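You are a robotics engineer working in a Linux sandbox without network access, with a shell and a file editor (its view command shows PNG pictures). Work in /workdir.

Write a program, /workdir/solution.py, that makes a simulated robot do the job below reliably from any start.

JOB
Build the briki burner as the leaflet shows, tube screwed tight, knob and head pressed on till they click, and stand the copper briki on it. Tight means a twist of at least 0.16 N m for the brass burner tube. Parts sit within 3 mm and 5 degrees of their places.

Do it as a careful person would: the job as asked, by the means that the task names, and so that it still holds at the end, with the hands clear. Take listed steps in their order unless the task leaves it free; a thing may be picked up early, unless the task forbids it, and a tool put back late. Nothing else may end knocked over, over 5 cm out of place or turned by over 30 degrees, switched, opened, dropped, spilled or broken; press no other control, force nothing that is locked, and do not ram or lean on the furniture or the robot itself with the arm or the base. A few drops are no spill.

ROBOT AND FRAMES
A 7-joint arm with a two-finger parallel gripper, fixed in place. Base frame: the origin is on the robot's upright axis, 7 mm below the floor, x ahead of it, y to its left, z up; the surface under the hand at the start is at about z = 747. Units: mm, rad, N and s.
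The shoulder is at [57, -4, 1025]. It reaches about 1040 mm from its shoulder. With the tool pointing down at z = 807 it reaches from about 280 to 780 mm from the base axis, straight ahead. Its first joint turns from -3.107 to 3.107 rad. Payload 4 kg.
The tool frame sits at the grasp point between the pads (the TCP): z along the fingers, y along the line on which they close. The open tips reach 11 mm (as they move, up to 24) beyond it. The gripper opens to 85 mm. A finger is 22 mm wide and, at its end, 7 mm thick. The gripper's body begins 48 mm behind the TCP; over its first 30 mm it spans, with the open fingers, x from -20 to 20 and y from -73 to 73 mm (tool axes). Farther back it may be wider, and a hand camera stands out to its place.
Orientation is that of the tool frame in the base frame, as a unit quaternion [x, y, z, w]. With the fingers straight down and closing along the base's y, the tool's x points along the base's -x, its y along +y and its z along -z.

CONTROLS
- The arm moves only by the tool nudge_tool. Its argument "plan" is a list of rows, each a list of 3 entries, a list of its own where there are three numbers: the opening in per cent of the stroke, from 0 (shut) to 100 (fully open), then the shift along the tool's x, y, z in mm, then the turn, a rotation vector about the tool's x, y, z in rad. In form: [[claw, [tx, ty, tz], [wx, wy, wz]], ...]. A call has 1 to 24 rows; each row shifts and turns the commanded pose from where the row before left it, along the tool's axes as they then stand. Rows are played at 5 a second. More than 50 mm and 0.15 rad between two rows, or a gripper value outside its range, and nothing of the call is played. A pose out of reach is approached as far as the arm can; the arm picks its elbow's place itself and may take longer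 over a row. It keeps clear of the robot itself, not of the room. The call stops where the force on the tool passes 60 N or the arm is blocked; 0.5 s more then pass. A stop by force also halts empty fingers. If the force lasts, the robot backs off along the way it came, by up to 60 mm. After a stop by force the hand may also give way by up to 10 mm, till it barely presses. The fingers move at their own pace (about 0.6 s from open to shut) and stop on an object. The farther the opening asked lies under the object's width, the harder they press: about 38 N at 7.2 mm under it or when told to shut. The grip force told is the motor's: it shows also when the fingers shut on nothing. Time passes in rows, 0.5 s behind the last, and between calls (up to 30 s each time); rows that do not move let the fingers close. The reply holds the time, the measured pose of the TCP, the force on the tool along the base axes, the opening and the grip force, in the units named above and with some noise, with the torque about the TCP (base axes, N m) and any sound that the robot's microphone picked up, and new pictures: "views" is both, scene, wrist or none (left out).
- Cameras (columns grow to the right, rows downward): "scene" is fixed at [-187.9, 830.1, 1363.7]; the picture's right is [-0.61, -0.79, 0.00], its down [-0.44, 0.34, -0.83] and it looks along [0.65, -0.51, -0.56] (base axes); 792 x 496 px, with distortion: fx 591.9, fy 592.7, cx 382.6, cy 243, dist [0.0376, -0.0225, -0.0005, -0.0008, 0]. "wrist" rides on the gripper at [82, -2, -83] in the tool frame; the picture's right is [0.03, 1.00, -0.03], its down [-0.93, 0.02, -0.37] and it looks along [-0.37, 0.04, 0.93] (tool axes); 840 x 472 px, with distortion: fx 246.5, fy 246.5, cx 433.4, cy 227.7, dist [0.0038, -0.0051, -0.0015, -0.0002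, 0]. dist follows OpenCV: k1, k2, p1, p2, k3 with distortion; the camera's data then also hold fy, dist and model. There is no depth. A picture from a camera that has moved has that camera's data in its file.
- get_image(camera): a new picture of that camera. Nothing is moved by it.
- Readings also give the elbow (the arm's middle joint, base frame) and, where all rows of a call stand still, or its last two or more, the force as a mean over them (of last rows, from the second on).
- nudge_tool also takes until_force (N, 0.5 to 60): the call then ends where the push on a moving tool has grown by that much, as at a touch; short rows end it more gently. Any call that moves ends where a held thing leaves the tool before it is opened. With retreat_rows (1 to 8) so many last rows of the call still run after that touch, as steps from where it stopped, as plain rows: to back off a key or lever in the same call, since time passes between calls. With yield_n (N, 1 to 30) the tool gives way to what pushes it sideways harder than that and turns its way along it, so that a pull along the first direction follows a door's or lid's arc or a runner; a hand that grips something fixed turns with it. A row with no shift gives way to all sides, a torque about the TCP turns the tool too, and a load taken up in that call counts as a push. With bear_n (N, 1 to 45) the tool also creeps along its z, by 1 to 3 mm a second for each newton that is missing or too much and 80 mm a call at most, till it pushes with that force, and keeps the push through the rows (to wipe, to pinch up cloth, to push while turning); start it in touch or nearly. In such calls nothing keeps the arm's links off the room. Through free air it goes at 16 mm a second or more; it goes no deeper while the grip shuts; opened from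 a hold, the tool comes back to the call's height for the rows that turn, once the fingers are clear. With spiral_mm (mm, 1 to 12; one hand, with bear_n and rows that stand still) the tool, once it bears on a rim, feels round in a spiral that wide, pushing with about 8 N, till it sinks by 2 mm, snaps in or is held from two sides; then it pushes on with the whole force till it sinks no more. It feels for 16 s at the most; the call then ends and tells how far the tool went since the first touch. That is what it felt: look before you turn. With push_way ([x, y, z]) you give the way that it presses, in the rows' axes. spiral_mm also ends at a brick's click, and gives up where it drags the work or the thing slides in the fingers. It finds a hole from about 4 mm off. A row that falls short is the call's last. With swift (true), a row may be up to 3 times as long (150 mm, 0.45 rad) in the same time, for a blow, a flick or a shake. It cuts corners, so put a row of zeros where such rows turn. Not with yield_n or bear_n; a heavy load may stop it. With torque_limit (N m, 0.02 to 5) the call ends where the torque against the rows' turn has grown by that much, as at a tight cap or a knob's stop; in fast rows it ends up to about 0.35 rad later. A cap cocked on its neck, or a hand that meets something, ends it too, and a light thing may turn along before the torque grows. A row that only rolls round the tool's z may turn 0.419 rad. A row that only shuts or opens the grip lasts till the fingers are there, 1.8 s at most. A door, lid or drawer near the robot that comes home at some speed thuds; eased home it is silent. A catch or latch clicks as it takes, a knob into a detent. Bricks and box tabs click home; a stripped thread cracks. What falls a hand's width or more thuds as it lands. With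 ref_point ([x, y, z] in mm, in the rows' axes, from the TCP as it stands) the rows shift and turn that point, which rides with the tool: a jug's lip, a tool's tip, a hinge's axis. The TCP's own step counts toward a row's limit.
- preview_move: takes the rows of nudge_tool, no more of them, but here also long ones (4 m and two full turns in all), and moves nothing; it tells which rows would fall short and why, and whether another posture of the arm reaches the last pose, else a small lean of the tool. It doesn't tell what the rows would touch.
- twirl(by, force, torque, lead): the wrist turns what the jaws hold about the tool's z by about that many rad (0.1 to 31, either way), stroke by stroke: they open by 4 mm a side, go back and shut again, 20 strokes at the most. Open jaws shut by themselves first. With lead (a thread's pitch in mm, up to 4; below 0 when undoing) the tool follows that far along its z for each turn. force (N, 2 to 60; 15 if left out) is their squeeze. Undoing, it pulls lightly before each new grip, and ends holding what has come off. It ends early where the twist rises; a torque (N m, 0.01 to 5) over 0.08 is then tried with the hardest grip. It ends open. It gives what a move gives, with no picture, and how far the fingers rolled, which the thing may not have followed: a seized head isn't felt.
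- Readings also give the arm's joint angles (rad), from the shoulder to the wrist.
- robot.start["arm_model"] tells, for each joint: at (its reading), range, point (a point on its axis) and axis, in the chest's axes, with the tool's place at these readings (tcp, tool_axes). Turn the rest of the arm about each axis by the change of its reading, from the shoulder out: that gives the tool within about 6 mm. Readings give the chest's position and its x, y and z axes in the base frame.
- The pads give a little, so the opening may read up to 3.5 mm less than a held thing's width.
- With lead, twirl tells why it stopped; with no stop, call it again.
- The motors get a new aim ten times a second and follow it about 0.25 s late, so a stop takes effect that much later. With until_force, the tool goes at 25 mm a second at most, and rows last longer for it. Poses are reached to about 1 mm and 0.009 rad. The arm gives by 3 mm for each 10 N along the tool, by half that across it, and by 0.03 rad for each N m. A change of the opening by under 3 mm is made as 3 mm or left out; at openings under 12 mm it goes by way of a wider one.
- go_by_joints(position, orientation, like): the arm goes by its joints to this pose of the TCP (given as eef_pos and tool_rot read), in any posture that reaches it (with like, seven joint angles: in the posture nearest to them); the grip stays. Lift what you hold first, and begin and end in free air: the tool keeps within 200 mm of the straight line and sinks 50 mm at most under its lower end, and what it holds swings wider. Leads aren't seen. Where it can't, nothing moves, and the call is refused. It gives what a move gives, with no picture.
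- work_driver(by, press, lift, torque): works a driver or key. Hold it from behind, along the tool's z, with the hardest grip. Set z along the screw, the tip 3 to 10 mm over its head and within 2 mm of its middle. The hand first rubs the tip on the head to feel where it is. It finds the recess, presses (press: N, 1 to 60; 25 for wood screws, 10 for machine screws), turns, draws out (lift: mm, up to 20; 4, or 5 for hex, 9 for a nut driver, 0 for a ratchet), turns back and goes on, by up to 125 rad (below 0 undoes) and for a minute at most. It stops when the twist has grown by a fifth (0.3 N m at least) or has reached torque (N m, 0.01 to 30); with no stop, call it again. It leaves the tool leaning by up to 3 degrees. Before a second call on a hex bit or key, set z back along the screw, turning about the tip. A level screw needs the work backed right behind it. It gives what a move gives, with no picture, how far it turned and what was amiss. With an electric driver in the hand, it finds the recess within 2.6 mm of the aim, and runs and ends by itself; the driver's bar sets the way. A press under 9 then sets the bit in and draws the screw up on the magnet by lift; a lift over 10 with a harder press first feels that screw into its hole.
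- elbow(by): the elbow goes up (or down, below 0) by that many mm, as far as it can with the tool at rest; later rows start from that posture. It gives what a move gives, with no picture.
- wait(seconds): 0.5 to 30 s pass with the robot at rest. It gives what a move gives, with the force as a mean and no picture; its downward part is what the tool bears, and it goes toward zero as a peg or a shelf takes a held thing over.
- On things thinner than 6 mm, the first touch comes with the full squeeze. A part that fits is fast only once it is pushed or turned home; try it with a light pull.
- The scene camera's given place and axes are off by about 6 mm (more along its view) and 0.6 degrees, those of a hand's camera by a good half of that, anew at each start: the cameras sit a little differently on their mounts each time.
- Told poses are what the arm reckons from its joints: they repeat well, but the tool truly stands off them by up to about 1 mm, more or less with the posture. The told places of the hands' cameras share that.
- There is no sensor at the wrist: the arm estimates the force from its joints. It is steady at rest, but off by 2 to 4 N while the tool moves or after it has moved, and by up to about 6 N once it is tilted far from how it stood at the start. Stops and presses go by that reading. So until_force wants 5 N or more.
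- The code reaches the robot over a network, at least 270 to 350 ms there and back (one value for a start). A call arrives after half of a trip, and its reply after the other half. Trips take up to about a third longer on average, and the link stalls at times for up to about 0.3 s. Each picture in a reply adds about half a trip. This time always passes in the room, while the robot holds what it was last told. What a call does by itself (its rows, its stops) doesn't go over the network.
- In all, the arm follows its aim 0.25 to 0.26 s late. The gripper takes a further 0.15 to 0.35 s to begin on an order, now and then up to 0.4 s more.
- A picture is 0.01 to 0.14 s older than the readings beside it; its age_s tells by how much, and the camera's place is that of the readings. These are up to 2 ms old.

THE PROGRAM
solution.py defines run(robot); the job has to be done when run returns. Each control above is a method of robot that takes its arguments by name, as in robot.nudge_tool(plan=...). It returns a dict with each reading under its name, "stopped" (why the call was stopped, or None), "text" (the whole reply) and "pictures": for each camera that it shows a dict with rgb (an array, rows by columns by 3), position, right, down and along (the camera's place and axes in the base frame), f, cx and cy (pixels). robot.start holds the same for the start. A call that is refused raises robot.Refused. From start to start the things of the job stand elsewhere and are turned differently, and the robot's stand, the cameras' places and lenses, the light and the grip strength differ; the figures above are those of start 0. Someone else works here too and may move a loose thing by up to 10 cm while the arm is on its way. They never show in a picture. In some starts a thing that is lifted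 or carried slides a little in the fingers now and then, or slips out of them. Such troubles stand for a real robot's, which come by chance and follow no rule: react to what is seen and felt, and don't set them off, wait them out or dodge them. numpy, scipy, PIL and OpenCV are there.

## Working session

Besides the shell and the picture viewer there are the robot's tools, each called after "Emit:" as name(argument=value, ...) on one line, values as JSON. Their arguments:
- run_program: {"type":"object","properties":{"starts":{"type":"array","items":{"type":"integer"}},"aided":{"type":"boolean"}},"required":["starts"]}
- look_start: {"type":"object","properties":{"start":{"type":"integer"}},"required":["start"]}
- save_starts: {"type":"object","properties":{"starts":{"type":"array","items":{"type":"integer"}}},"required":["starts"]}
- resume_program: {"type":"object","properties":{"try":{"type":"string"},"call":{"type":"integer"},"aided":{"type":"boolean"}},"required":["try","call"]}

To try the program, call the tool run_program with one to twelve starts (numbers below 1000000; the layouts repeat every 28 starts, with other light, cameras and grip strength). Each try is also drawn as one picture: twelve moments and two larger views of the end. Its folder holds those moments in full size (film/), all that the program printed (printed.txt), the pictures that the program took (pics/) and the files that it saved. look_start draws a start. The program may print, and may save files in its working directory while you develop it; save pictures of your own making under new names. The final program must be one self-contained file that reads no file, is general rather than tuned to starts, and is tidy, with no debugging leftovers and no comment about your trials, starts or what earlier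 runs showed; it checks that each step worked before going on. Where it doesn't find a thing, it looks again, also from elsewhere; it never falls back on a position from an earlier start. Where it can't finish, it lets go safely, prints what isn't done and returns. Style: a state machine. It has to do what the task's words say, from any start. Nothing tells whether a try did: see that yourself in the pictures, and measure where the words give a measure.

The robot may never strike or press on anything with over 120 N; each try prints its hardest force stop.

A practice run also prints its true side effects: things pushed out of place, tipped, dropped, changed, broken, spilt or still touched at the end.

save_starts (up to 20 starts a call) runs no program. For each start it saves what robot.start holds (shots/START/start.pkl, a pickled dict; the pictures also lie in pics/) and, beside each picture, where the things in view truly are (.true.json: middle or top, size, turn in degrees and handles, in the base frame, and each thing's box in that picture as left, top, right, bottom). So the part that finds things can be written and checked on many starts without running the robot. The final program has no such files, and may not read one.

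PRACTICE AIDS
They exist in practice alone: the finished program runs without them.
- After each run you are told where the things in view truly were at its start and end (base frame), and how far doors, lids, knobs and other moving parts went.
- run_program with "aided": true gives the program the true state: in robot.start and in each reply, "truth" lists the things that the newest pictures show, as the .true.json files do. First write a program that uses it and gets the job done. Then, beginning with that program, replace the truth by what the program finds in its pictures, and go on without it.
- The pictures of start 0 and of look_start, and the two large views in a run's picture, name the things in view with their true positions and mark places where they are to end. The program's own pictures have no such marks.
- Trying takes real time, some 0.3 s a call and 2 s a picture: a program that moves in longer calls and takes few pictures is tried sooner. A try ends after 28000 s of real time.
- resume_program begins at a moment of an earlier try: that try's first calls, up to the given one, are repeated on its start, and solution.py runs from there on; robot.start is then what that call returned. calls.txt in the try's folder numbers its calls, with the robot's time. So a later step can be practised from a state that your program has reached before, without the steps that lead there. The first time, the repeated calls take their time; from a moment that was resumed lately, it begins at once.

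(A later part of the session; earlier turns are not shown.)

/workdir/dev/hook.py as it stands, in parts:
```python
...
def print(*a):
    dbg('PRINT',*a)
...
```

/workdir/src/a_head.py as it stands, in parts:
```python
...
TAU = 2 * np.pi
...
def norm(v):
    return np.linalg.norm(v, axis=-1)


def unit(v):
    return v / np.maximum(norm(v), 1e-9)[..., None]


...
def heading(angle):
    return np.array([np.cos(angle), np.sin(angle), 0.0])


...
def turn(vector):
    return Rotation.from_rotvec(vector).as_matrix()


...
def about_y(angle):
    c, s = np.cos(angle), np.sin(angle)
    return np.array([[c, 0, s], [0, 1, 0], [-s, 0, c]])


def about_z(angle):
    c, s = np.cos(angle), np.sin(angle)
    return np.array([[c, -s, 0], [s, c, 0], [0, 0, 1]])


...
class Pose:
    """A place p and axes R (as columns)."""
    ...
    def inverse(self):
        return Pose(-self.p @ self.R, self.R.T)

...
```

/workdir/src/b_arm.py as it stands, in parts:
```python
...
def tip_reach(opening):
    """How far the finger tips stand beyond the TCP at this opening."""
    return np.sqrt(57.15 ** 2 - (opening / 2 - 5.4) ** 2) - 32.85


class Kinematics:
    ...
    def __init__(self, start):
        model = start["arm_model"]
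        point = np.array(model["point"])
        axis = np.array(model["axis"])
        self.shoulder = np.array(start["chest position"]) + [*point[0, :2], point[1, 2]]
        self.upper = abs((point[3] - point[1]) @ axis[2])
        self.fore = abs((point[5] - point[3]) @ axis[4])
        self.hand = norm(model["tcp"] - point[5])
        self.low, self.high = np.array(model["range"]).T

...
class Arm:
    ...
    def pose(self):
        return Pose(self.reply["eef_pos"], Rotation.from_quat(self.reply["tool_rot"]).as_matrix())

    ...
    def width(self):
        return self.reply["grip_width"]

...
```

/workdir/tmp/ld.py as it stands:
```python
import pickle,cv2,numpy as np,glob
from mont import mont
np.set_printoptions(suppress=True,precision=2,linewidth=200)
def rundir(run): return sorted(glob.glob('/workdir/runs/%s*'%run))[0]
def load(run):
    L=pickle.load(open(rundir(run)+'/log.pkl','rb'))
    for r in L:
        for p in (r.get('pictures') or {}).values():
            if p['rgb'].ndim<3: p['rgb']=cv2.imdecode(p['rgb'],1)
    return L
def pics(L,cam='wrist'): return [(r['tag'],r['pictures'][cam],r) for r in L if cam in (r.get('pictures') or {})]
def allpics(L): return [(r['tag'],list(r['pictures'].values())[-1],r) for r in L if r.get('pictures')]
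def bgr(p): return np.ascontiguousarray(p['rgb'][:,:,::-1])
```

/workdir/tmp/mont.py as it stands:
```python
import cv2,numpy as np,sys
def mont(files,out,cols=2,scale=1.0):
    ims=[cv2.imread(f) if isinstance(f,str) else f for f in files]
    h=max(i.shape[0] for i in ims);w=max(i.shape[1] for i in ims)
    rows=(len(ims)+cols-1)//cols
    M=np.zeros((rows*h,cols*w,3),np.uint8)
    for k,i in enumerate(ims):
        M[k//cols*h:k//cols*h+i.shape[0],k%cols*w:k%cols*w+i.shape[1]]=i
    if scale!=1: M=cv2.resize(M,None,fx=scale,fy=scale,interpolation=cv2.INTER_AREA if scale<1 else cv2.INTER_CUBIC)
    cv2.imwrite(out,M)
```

View /workdir/tmp/a.jpg

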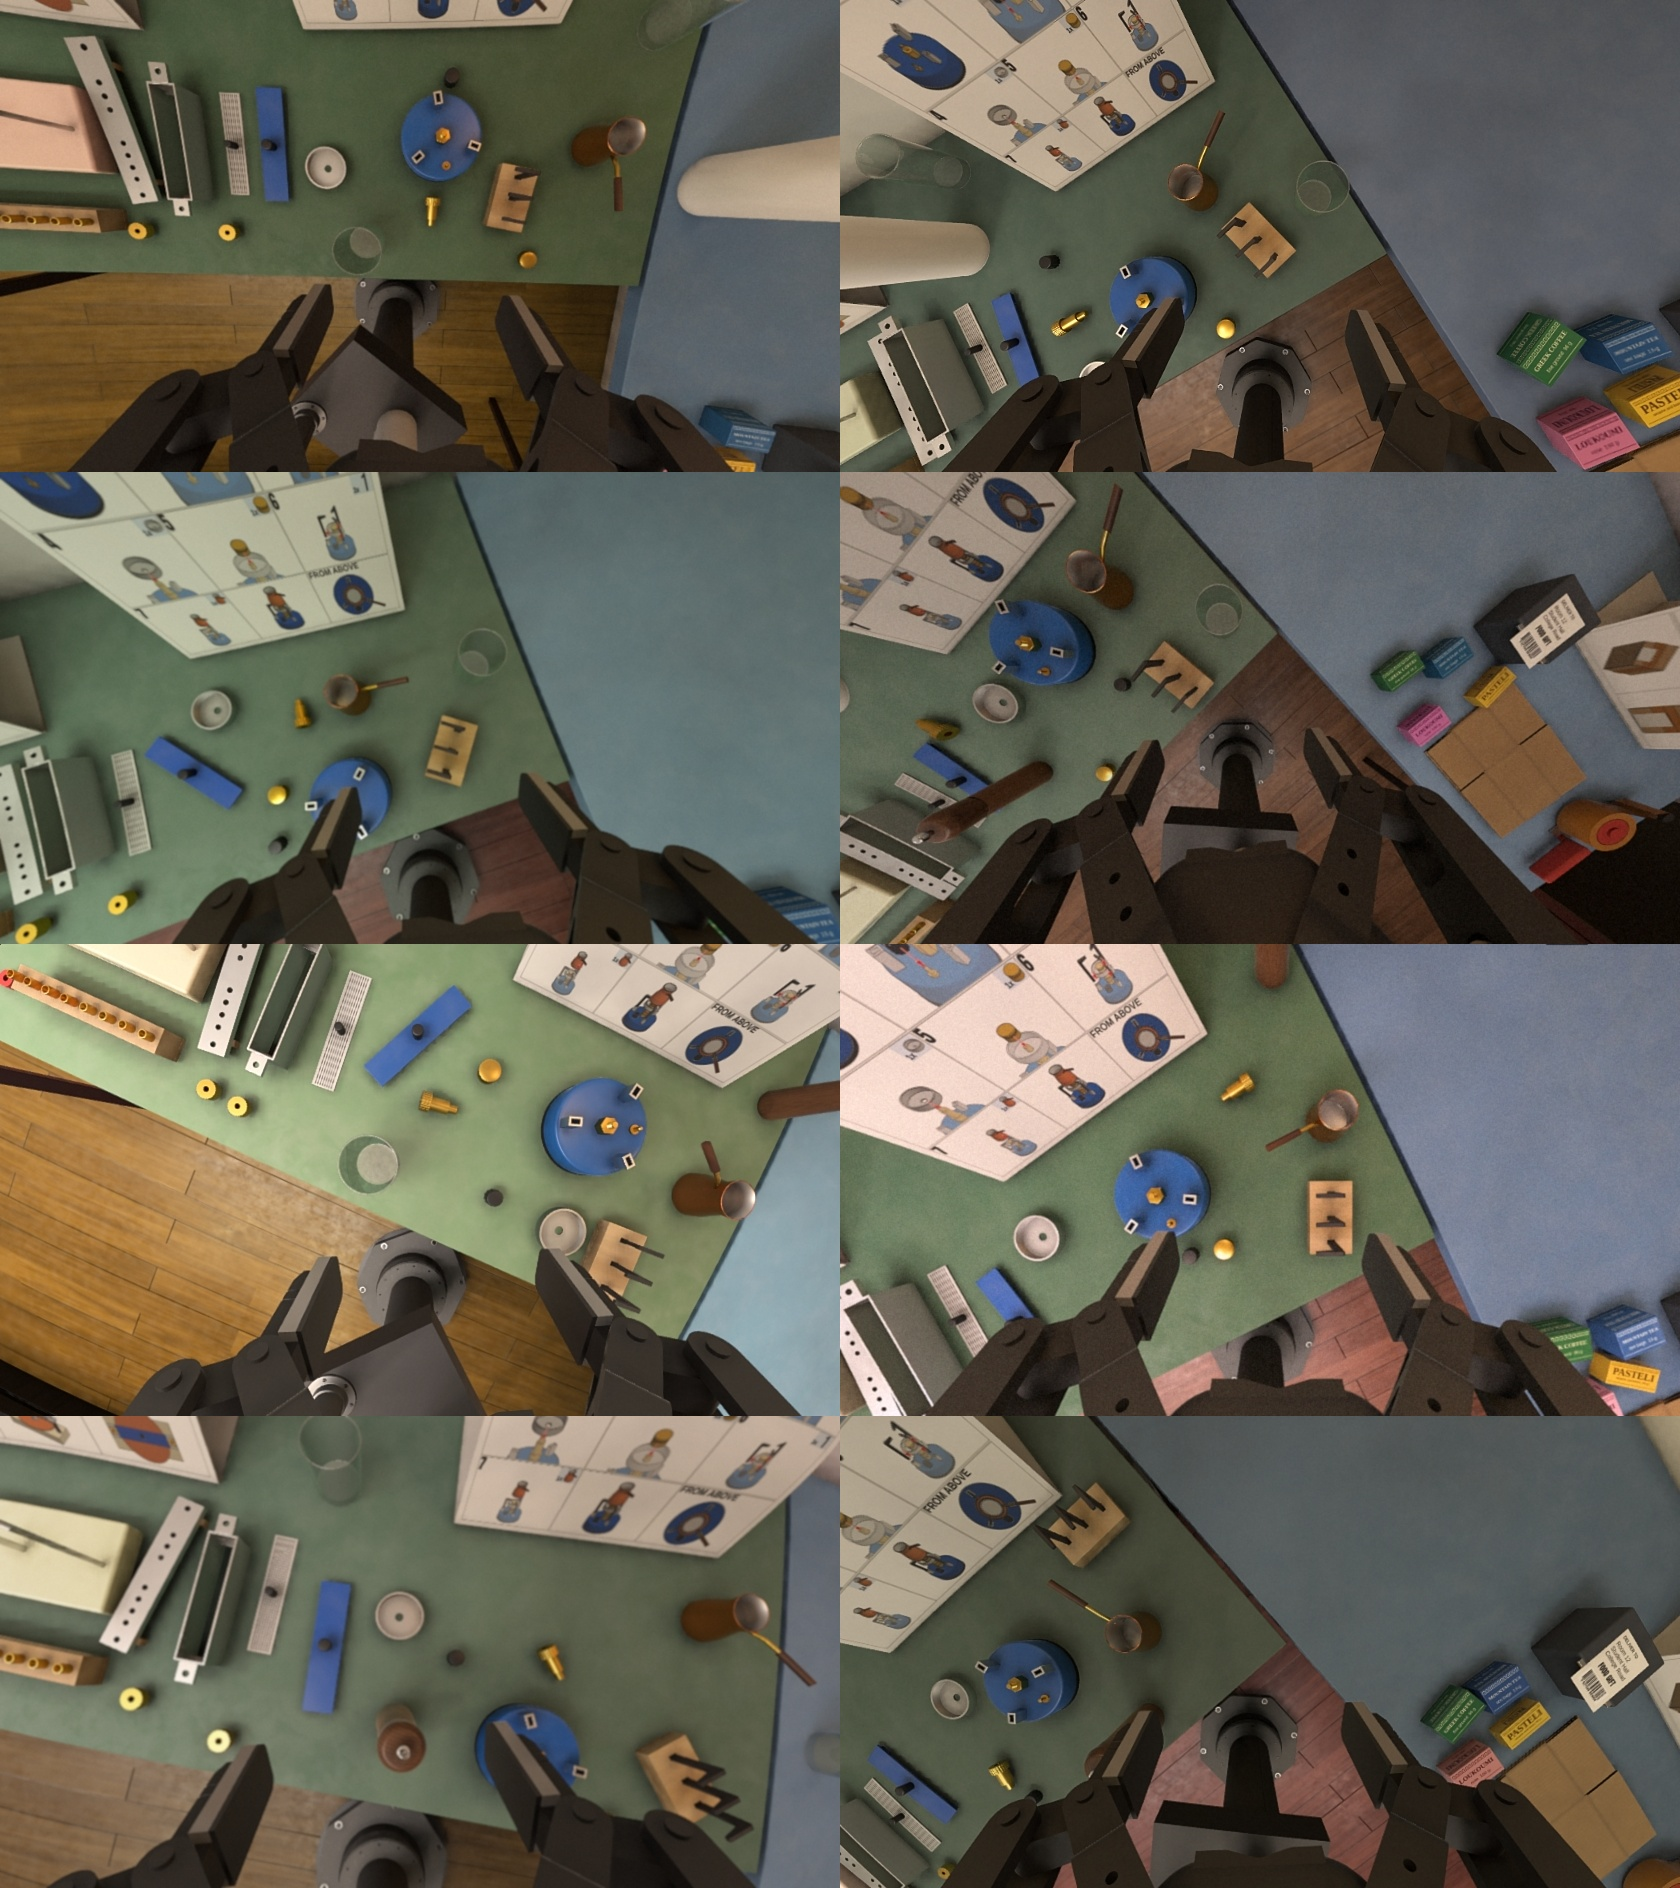

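```bash
cd /workdir
cat > src/c_shapes.py <<'E'
# ---------------------------------------------------------------- shapes

def ring(radius, z, count=40):
    angle = np.arange(count) * TAU / count
    return np.c_[radius * np.cos(angle), radius * np.sin(angle), np.full(count, float(z))]


def lathed(*profile):
    """A convex solid of revolution from (radius, height) pairs."""
    return np.vstack([ring(radius, z) for radius, z in profile])


def oblong(length, width, z):
    return np.array([[-1, -1, 0], [1, -1, 0], [1, 1, 0], [-1, 1, 0]]) * [length / 2, width / 2, 0] + z * Z


def box(xs, ys, zs):
    return np.array(list(itertools.product(xs, ys, zs)), float)


def plate(outline, thickness):
    return np.array([(x, side * thickness / 2, z) for x, z in outline for side in (-1, 1)])


def rod(start, end, radius):
    """A round bar between two (x, z) points."""
    slope = about_y(np.arctan2(end[0] - start[0], end[1] - start[1]))
    return np.vstack([ring(radius, 0, 16) @ slope.T + [x, 0, z] for x, z in (start, end)])


class Shape:
    """What a thing looks like, in its own frame (z up from its foot).

    solids: convex pieces, whose joint outline is looked for, from the height floor upward.
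    marks: loops on faces that look up, each with +1 if it is brighter outside, -1 if inside, else 0.
    tone: weights on (red over green, blue over green, brightness) that rise into the thing.
    """

    def __init__(self, solids, tone, marks=(), floor=-1.0):
        self.solids, self.tone, self.marks, self.floor = solids, np.array(tone, np.float32), marks, floor

    def scaled(self, scale):
        return Shape([scale * solid for solid in self.solids], self.tone,
                     [(scale * loop, sign) for loop, sign in self.marks], scale * self.floor)

    def at(self, pose):
        return [pose(solid) for solid in self.solids]


BLUE, BRASS, BLACK, STEEL, COPPER, WOOD = ((-0.5, 1, 0), (1, -0.4, 0.1), (0.5, 0.3, -1), (0.7, 0.5, 0.6),
                                           (1, -0.2, -0.1), (1, -0.3, 0.5))

# The tank's x axis points at its valve stem.
TANK_RADIUS, TANK_TOP = 75.0, 46.5
STEM, STEM_TOP = np.array([50.5, 0.0, 50.3]), 63.2
BOSS_TOP, STUD_TOP = 61.0, 75.0
SOCKET_TOP = 72.2
SOCKETS = [Pose(57.9 * heading(angle), about_z(angle)) for angle in np.radians([60, 180, -60])]
TUBE_SHOULDER, TUBE_LENGTH = 45.5, 60.0
TUBE_LYING_TILT, TUBE_LYING_HEIGHT = np.radians(98.3), 17.1
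SUPPORT_LENGTH, SUPPORT_THICKNESS = 96.0, 6.3
BLOCK_TOP, SLOT_FLOOR, SLOT_PITCH, SLOT_LEAN = 27.7, 7.6, 42.2, -0.05
BRIKI_RIM, BRIKI_HEIGHT = 31.3, 78.0

SHAPES = {
    "tank": Shape([lathed((75, 6), (75, 41), (74, 44), (71, TANK_TOP))]
                  + [socket(box((-10, 10), (-6.8, 6.8), (TANK_TOP, SOCKET_TOP))) for socket in SOCKETS]
                  + [lathed((13, TANK_TOP), (13, BOSS_TOP), (5, STUD_TOP))], BLUE, floor=20),
    "fittings": Shape([], BLUE, [(socket(oblong(13.5, 7.15, SOCKET_TOP)), 1) for socket in SOCKETS]
                      + [(socket(oblong(19.9, 13.6, SOCKET_TOP)), -1) for socket in SOCKETS]),
    "knob": Shape([lathed((13.5, 0), (13.5, 16), (12.8, 18.6), (11.5, 20))], BLACK),
    "tube": Shape([lathed((15, 0), (15, 16)), lathed((10.7, 16), (10.7, TUBE_SHOULDER)),
                   lathed((6.4, TUBE_SHOULDER), (6.4, 58.5), (5.2, TUBE_LENGTH))], BRASS),
    "shield": Shape([lathed((40.3, 0), (40.3, 16.8))], STEEL,
                    [(ring(40.3, 16.8), 0), (ring(7.35, 2.8), 0)], floor=16),
    "head": Shape([lathed((17, 0), (17, 14)), lathed((17.9, 14), (17.9, 17), (12, 19), (1, 20))], BRASS,
                  [(ring(17.8, 17.1), 0)], floor=15),
    "support": Shape([plate([(-6.35, 0), (6.35, 0), (6.35, 92), (2.3, 96), (-6.35, 96)], SUPPORT_THICKNESS),
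                      plate([(-6.35, 84.5), (-6.35, 96), (-35.85, 96), (-35.85, 89.7)], SUPPORT_THICKNESS)], BLACK),
    "block": Shape([box((-36.85, 36.85), (-63.3, 63.3), (0, BLOCK_TOP))], WOOD,
                   [(oblong(73.7, 126.6, BLOCK_TOP), 0)]),
    "briki": Shape([lathed((35, 0), (38.5, 5), (39, 14), (36.5, 32), (28.5, 60)),
                    lathed((28.5, 60), (BRIKI_RIM, BRIKI_HEIGHT - 1), (BRIKI_RIM, BRIKI_HEIGHT)),
                    rod((29, 61), (46, 73), 2.7), rod((46, 73), (71, 84), 2.7), rod((71, 84), (125, 104), 6)],
                   COPPER, [(ring(BRIKI_RIM - 0.6, BRIKI_HEIGHT), 0)]),
}


def finger_solids(opening):
    """The fingers, their links and the palm in the tool frame."""
    tip, half = tip_reach(opening), opening / 2
    knuckle = box((-20, 20), (half + 3, half + 25), [tip - 44])
    finger = [box((-11, 11), (half, half + 7.5), (tip - 38, tip)),
              np.vstack([box((-8, 8), (half + 5, half + 11), [tip - 3]),
                         box((-11, 11), (half + 1, half + 16), [tip - 44])]),
              np.vstack([knuckle, box((-14, 14), (half + 20, half + 36), [tip - 62]),
                         box((-20, 20), (8, 66), [-85])])]
    return finger + [solid * [1, -1, 1] for solid in finger] + [box((-21, 21), (-30, 30), (-85, -47))]


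E
cat > src/d_fit.py <<'E'
# ---------------------------------------------------------------- pictures

def log_colours(rgb):
    """Red over green, blue over green and brightness, as logarithms."""
    level = np.log(np.maximum(rgb, 0) + 8.0)
    return np.stack([level[..., 0] - level[..., 1], level[..., 2] - level[..., 1], level.mean(-1)], -1)


def hull(points):
    """Indices of the convex hull of 2D points; the inside lies to the left of its edges."""
    return cv2.convexHull(points.astype(np.float32), returnPoints=False)[:, 0]


def depth_within(polygon, points):
    """How far points lie inside a convex polygon; below 0 they are outside."""
    edge = np.roll(polygon, -1, 0) - polygon
    inward = unit(np.c_[-edge[:, 1], edge[:, 0]])
    return (points @ inward.T - (polygon * inward).sum(1)).min(-1)


class View:
    """A picture and its camera. mount is the shared correction of the hand camera's given place."""

    FIELD = 1.45

    def __init__(self, picture, mount=None, tool=None, opening=None):
        self.image = cv2.GaussianBlur(picture["rgb"].astype(np.float32), (0, 0), 0.7)
        self.size = np.array(self.image.shape[1::-1])
        self.focal = np.array([picture["f"], picture.get("fy", picture["f"])])
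        self.middle = np.array([picture["cx"], picture["cy"]])
        self.distortion = np.array(picture.get("dist", np.zeros(5)), float)
        self.given = Pose(picture["position"], np.column_stack([picture[k] for k in ("right", "down", "along")]))
        self.mount = np.zeros(6) if mount is None else mount
        self.tool = tool
        self.fingers = [] if tool is None else [tool(solid) for solid in finger_solids(opening)]

    @property
    def camera(self):
        return self.given @ Pose(self.mount[:3], turn(self.mount[3:]))

    def flat(self, points):
        """Where points fall on the plane one unit before the lens."""
        local = self.camera.inverse()(points)
        return local[..., :2] / np.maximum(local[..., 2:], 1.0)

    def pixels_of(self, flat):
        k1, k2, p1, p2, _ = self.distortion
        x, y = flat[..., 0], flat[..., 1]
        r = np.minimum(x * x + y * y, self.FIELD ** 2)
        gain = 1 + k1 * r + k2 * r * r
        return self.middle + self.focal * np.stack([x * gain + 2 * p1 * x * y + p2 * (r + 2 * x * x),
                                                    y * gain + 2 * p2 * x * y + p1 * (r + 2 * y * y)], -1)

    def project(self, points):
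        return self.pixels_of(self.flat(points))

    def on_level(self, pixels, z):
        """The points at height z that are seen at these pixels."""
        flat = cv2.undistortPoints(((np.reshape(pixels, (-1, 1, 2)) - self.middle) / self.focal),
                                   np.eye(3), self.distortion).reshape(-1, 2)
        camera = self.camera
        rays = np.c_[flat, np.ones(len(flat))] @ camera.R.T
        return camera.p + rays * (z - camera.p[2]) / np.minimum(rays[:, 2:], -0.05)

    def shows(self, points, screens=(), margin=3.0):
        """Which points are in the picture and not covered by the fingers or by the screens."""
        flat = self.flat(points)
        pixels = self.pixels_of(flat)
        clear = (norm(flat) < self.FIELD) & ((pixels > 4) & (pixels < self.size - 5)).all(-1)
        for solid in [*self.fingers, *screens]:
            cover = self.flat(solid)
            clear &= depth_within(cover[hull(cover)], flat) < -margin / self.focal[0]
        return clear

    def sample(self, pixels, image=None):
        pixels = pixels.astype(np.float32)
        return cv2.remap(self.image if image is None else image, pixels[..., 0], pixels[..., 1],
                         cv2.INTER_LINEAR, borderMode=cv2.BORDER_REPLICATE)

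    def colours(self, points):
        return self.sample(self.project(points)[None])[0]


class Edges:
    """Points on the edges of a shape that one view shows, and where the picture has those edges."""

    STEP = 0.25

    def __init__(self, view, shape, pose, screens):
        self.view, self.tone = view, shape.tone
        flats = [view.flat(solid) for solid in shape.at(pose)]
        corners = [hull(flat) for flat in flats]
        loops = [(solid[index], 0, True) for solid, index in zip(shape.solids, corners)]
        if (view.camera.p - pose.p) @ pose.axis > 0:
            loops += [(loop[::-1], sign, False) for loop, sign in shape.marks]
        found = [np.zeros((0, 7))]
        for number, (loop, sign, outline) in enumerate(loops):
            points, normals = self.along(loop, pose)
            keep = np.ones(len(points), bool)
            if outline:
                keep = points[:, 2] > shape.floor
                beyond = view.flat(pose(points)) + normals * 1.5 / view.focal[0]
                for other, (flat, index) in enumerate(zip(flats, corners)):
                    if other != number:
                        keep &= depth_within(flat[index], beyond) < 0
            found.append(np.c_[points, normals, np.tile([sign, outline], (len(points), 1))][keep])
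        found = np.vstack(found)
        self.expected = len(found)
        found = found[view.shows(pose(found[:, :3]), screens)]
        self.points, self.normals, self.signs, self.outline = found[:, :3], found[:, 3:5], found[:, 5:6], found[:, 6:]
        self.pixels = view.project(pose(self.points))

    def along(self, loop, pose):
        """Points about 3 pixels apart along a loop, with their outward normals in the picture."""
        closed = np.vstack([loop, loop[:1]])
        legs = np.diff(self.view.flat(pose(closed)), axis=0) * self.view.focal
        run = np.r_[0, np.cumsum(norm(legs))]
        count = int(np.clip(run[-1] / 3, 8, 160))
        at = (np.arange(count) + 0.5) * run[-1] / count
        leg = np.searchsorted(run, at) - 1
        share = (at - run[leg]) / (run[leg + 1] - run[leg])
        return closed[leg] + share[:, None] * (closed[leg + 1] - closed[leg]), unit(legs[leg][:, ::-1] * [1, -1])

    def strengths(self, reach, by_tone):
        """Offsets along the normals, and how strong an edge of the right kind lies at each."""
        offsets = np.arange(-reach - 0.75, reach + 0.8, self.STEP)
        lines = self.pixels[:, None] + self.normals[:, None] * offsets[:, None]
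        aside = self.normals[:, None, ::-1] * [1, -1]
        rgb = sum(self.view.sample(lines + k * aside) for k in (-1, 0, 1)) / 3
        change = (rgb[:, 6:] - rgb[:, :-6]) / (rgb.mean((1, 2), keepdims=True) + 20)
        strength = np.where(self.signs == 0, norm(change), 1.7 * self.signs * change[..., 0])
        tone = log_colours(rgb) @ self.tone
        inward = tone[:, :-6] - tone[:, 6:]
        return offsets[3:-3], np.where(self.outline, 2 * inward if by_tone else strength * (inward > 0), strength)

    def match(self, slide, reach):
        """Slides the whole pattern to where it fits best, then takes the best edge within reach of each point."""
        offsets, strength = self.strengths(slide + reach, by_tone=slide > 0)
        centre = np.zeros(len(self.points))
        if slide:
            shifts = np.mgrid[-slide:slide + 1, -slide:slide + 1].reshape(2, -1).T
            shifts = shifts[norm(shifts) <= slide]
            index = np.rint((self.normals @ shifts.T - offsets[0]) / self.STEP).astype(int)
            score = np.take_along_axis(np.tanh(strength / 0.4), index, 1).mean(0)
            centre = self.normals @ shifts[np.argmax(score * (1 - 0.15 * norm(shifts) / slide))]
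        strength = np.where(abs(offsets - centre[:, None]) <= reach, strength, 0)
        peak = strength.max(1, keepdims=True)
        near_peak = abs(offsets - offsets[strength.argmax(1)][:, None]) <= 1
        weight = np.maximum(strength - 0.75 * peak, 1e-9) * near_peak
        self.offsets = (weight * offsets).sum(1) / weight.sum(1)
        self.seen = peak[:, 0] > 0.06

    def misses(self, pose):
        """How many pixels each seen edge lies from where the pose puts it."""
        moved = self.view.project(pose(self.points)) - self.pixels
        return ((moved * self.normals).sum(1) - self.offsets)[self.seen]


class Fit:
    """Fits a shape to views. place turns parameters into a pose; spread tells how far each may stray from 0.

    quality is the share of the visible edge points that the pictures bear out,
    count is their number, and shown their share of all edge points.
    """

    def __init__(self, views, shape, place, spread, slide=10, screens=lambda pose: ()):
        spread = np.array(spread, float)
        values = np.zeros(len(spread))
        for slide, reach in ((slide, 4), (slide // 2, 3), (0, 2), (0, 1.5)):
            edges = self.edges(views, shape, place(values * spread), screens, slide, reach)
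            if edges:
                values = self.solve(edges, place, values, spread, reach / 3)
        self.values = values * spread
        self.pose = place(self.values)
        edges = self.edges(views, shape, self.pose, screens, 0, 3.5)
        self.count = sum(len(e.points) for e in edges)
        self.shown = self.count / max(1, sum(e.expected for e in edges))
        self.quality = sum((e.seen & (abs(e.offsets) < 1.1)).sum() for e in edges) / max(self.count, 12)

    @staticmethod
    def edges(views, shape, pose, screens, slide, reach):
        edges = [Edges(view, shape, pose, screens(pose)) for view in views]
        edges = [e for e in edges if len(e.points) >= 6]
        for e in edges:
            e.match(slide, reach)
        return edges

    @staticmethod
    def solve(edges, place, values, spread, softness):
        def residuals(values):
            pose = place(values * spread)
            miss = np.concatenate([e.misses(pose) for e in edges]) / softness
            return np.r_[np.sign(miss) * np.sqrt(np.log1p(miss ** 2)), values]

        return least_squares(residuals, values, method="lm", max_nfev=15 * (len(values) + 1)).x


E
cd tmp; cat > dv.py <<'E'
from ld import *
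import glob as _g,json,time
for f in sorted(_g.glob('/workdir/src/*.py')): exec(compile(open(f).read(),f,'exec'))
def dbg(*a): print(*a)
def mkview(p,r,mount,wrist=True):
    if not wrist: return View(p)
    return View(p,mount,Pose(r['eef_pos'],Rotation.from_quat(r['tool_rot']).as_matrix()),r['grip_width'])
def canvas(v,g=.75): return np.ascontiguousarray((255*(np.clip(v.image,0,255)/255)**g).astype(np.uint8)[:,:,::-1])
def draw(v,items,zoom=None,size=400,screens=()):
    """items: (shape,pose)"""
    E=[Edges(v,s,p,screens) for s,p in items];im=canvas(v)
    px=np.vstack([e.pixels for e in E])
    if len(px)==0: return cv2.resize(im,(size,size))
    c=(px.max(0)+px.min(0))/2;z=zoom or size/(np.ptp(px,axis=0).max()+24)
    M=np.array([[z,0,size/2-z*c[0]],[0,z,size/2-z*c[1]]]);im=cv2.warpAffine(im,M,(size,size),flags=cv2.INTER_CUBIC)
    for u in px: cv2.circle(im,tuple(np.rint((M[:,:2]@u+M[:,2])*8).astype(int).tolist()),8,(255,0,255),-1,cv2.LINE_AA,3)
    return im
def truth(L):
    T={}
    for r in L:
        for t in r.get('truth',[]) or []:
            l=T.setdefault(t['name'].split()[-1],[])
            if all(np.linalg.norm(np.subtract(t['centre'],o['centre']))>5 for o in l): l.append(t)
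    return T
E
cat > t1.py <<'E'
from dv import *
P=pics(load('006'));h=np.array([-2.296,-1.277,4.041,.00266,-.00508,-.00314]);ims=[]
L=load('008_start20');Q=pics(L)
for p,r,m in [(P[i][1],P[i][2],h) for i in (25,27,29)]+[(Q[1][1],Q[1][2],h*0)]:
    v=mkview(p,r,m);im=canvas(v,.5)
    for s in v.fingers:
        f=v.flat(s);cv2.polylines(im,[v.pixels_of(f[hull(f)]).astype(np.int32)],True,(0,255,255))
    ims.append(im[240:])
mont(ims,'a.jpg',2)
E
python3 t1.py
```

```text
(no output)
```

View /workdir/tmp/a.jpg

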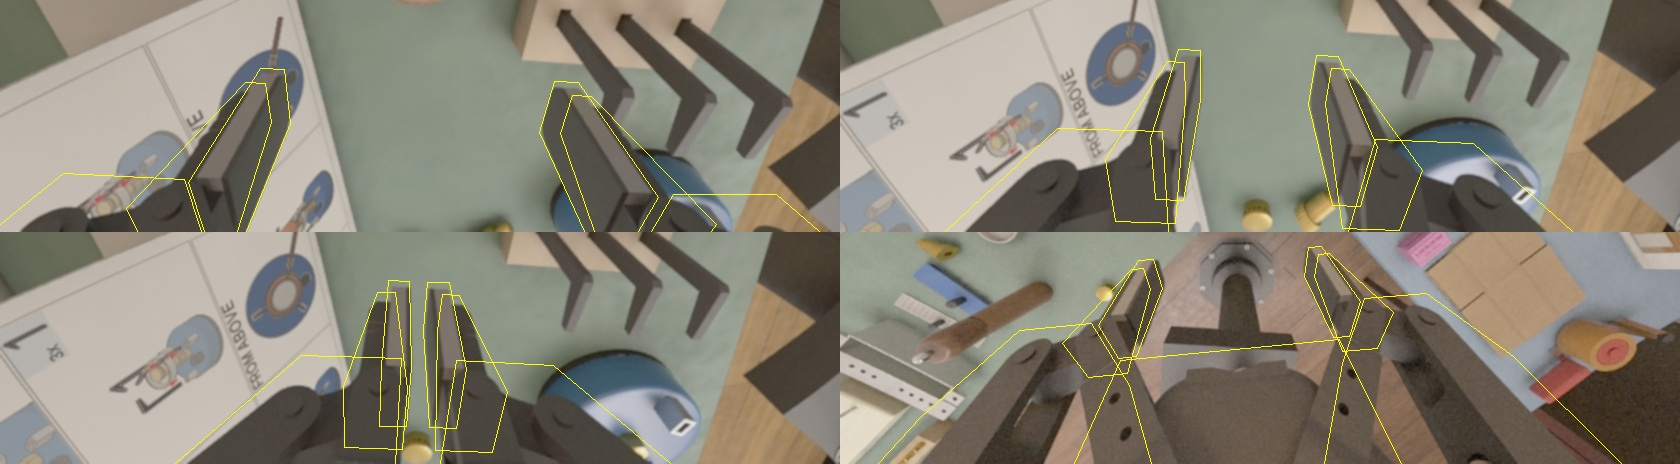

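```bash
cd /workdir && ls -la . src dev tmp runs
```

```text
.:
total 52
drwxr-xr-x  9 agent agent  4096 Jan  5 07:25 .
drwxr-xr-x 22 root  root   4096 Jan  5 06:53 ..
drwxr-xr-x  2 agent agent  4096 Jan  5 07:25 dev
drwxr-xr-x  2 agent agent  4096 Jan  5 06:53 pics
drwxr-xr-x 18 agent agent  4096 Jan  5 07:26 runs
drwxr-xr-x 36 agent agent  4096 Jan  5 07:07 shots
-rw-r--r--  1 agent agent 10296 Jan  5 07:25 solution.py
drwxr-xr-x  2 agent agent  4096 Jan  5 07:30 src
drwxr-xr-x  3 agent agent  4096 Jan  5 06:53 start0
drwxr-xr-x  2 agent agent  4096 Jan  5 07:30 tmp

dev:
total 36
drwxr-xr-x 2 agent agent 4096 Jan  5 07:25 .
drwxr-xr-x 9 agent agent 4096 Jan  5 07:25 ..
-rw-r--r-- 1 agent agent 4551 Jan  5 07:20 base.py
-rw-r--r-- 1 agent agent 1475 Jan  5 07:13 e1.py
-rw-r--r-- 1 agent agent 2324 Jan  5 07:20 e2.py
-rw-r--r-- 1 agent agent  864 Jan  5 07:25 e3.py
-rw-r--r-- 1 agent agent 1869 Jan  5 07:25 hook.py
-rw-r--r-- 1 agent agent 3395 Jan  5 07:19 vis0.py

runs:
total 72
drwxr-xr-x 18 agent agent 4096 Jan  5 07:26 .
drwxr-xr-x  9 agent agent 4096 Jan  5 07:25 ..
drwxr-xr-x  3 agent agent 4096 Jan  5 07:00 003_start1
drwxr-xr-x  4 agent agent 4096 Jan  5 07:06 004_start0
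drwxr-xr-x  4 agent agent 4096 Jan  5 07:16 006_start26
drwxr-xr-x  4 agent agent 4096 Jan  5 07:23 007_start26
drwxr-xr-x  4 agent agent 4096 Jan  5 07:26 008_start20
drwxr-xr-x  4 agent agent 4096 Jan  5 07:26 008_start21
drwxr-xr-x  4 agent agent 4096 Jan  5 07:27 008_start24
drwxr-xr-x  4 agent agent 4096 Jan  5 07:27 008_start27
drwxr-xr-x  4 agent agent 4096 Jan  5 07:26 008_start29
drwxr-xr-x  4 agent agent 4096 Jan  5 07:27 008_start30
drwxr-xr-x  4 agent agent 4096 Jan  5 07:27 008_start35
drwxr-xr-x  4 agent agent 4096 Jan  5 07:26 008_start37
drwxr-xr-x  4 agent agent 4096 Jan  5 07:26 008_start39
drwxr-xr-x  4 agent agent 4096 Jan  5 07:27 008_start43
drwxr-xr-x  4 agent agent 4096 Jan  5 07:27 008_start45
drwxr-xr-x  4 agent agent 4096 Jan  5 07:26 008_start47

src:
total 40
drwxr-xr-x 2 agent agent 4096 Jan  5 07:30 .
drwxr-xr-x 9 agent agent 4096 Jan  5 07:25 ..
-rw-r--r-- 1 agent agent 2474 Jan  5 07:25 a_head.py
-rw-r--r-- 1 agent agent 5089 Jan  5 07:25 b_arm.py
-rw-r--r-- 1 agent agent 4979 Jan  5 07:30 c_shapes.py
-rw-r--r-- 1 agent agent 9824 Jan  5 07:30 d_fit.py

tmp:
total 3692
drwxr-xr-x 2 agent agent   4096 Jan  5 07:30 .
drwxr-xr-x 9 agent agent   4096 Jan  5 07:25 ..
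-rw-r--r-- 1 agent agent 209717 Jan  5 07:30 a.jpg
-rw-r--r-- 1 agent agent 225720 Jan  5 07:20 b.jpg
-rw-r--r-- 1 agent agent   5428 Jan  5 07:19 cal26.pkl
-rw-r--r-- 1 agent agent   1244 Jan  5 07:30 dv.py
-rw-r--r-- 1 agent agent   1368 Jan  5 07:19 g1.py
-rw-r--r-- 1 agent agent   1881 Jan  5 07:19 g2.py
-rw-r--r-- 1 agent agent   1707 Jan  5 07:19 g3.py
-rw-r--r-- 1 agent agent   1183 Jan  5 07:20 g4.py
-rw-r--r-- 1 agent agent    680 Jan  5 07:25 ld.py
-rw-r--r-- 1 agent agent 211021 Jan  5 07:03 leaf.jpg
-rw-r--r-- 1 agent agent 614942 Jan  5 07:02 m0.jpg
-rw-r--r-- 1 agent agent 674171 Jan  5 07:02 m1.jpg
-rw-r--r-- 1 agent agent 666655 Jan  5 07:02 m2.jpg
-rw-r--r-- 1 agent agent 662068 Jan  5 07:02 m3.jpg
-rw-r--r-- 1 agent agent 447012 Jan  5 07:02 m4.jpg
-rw-r--r-- 1 agent agent    518 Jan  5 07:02 mont.py
-rw-r--r-- 1 agent agent    416 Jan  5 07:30 t1.py
```

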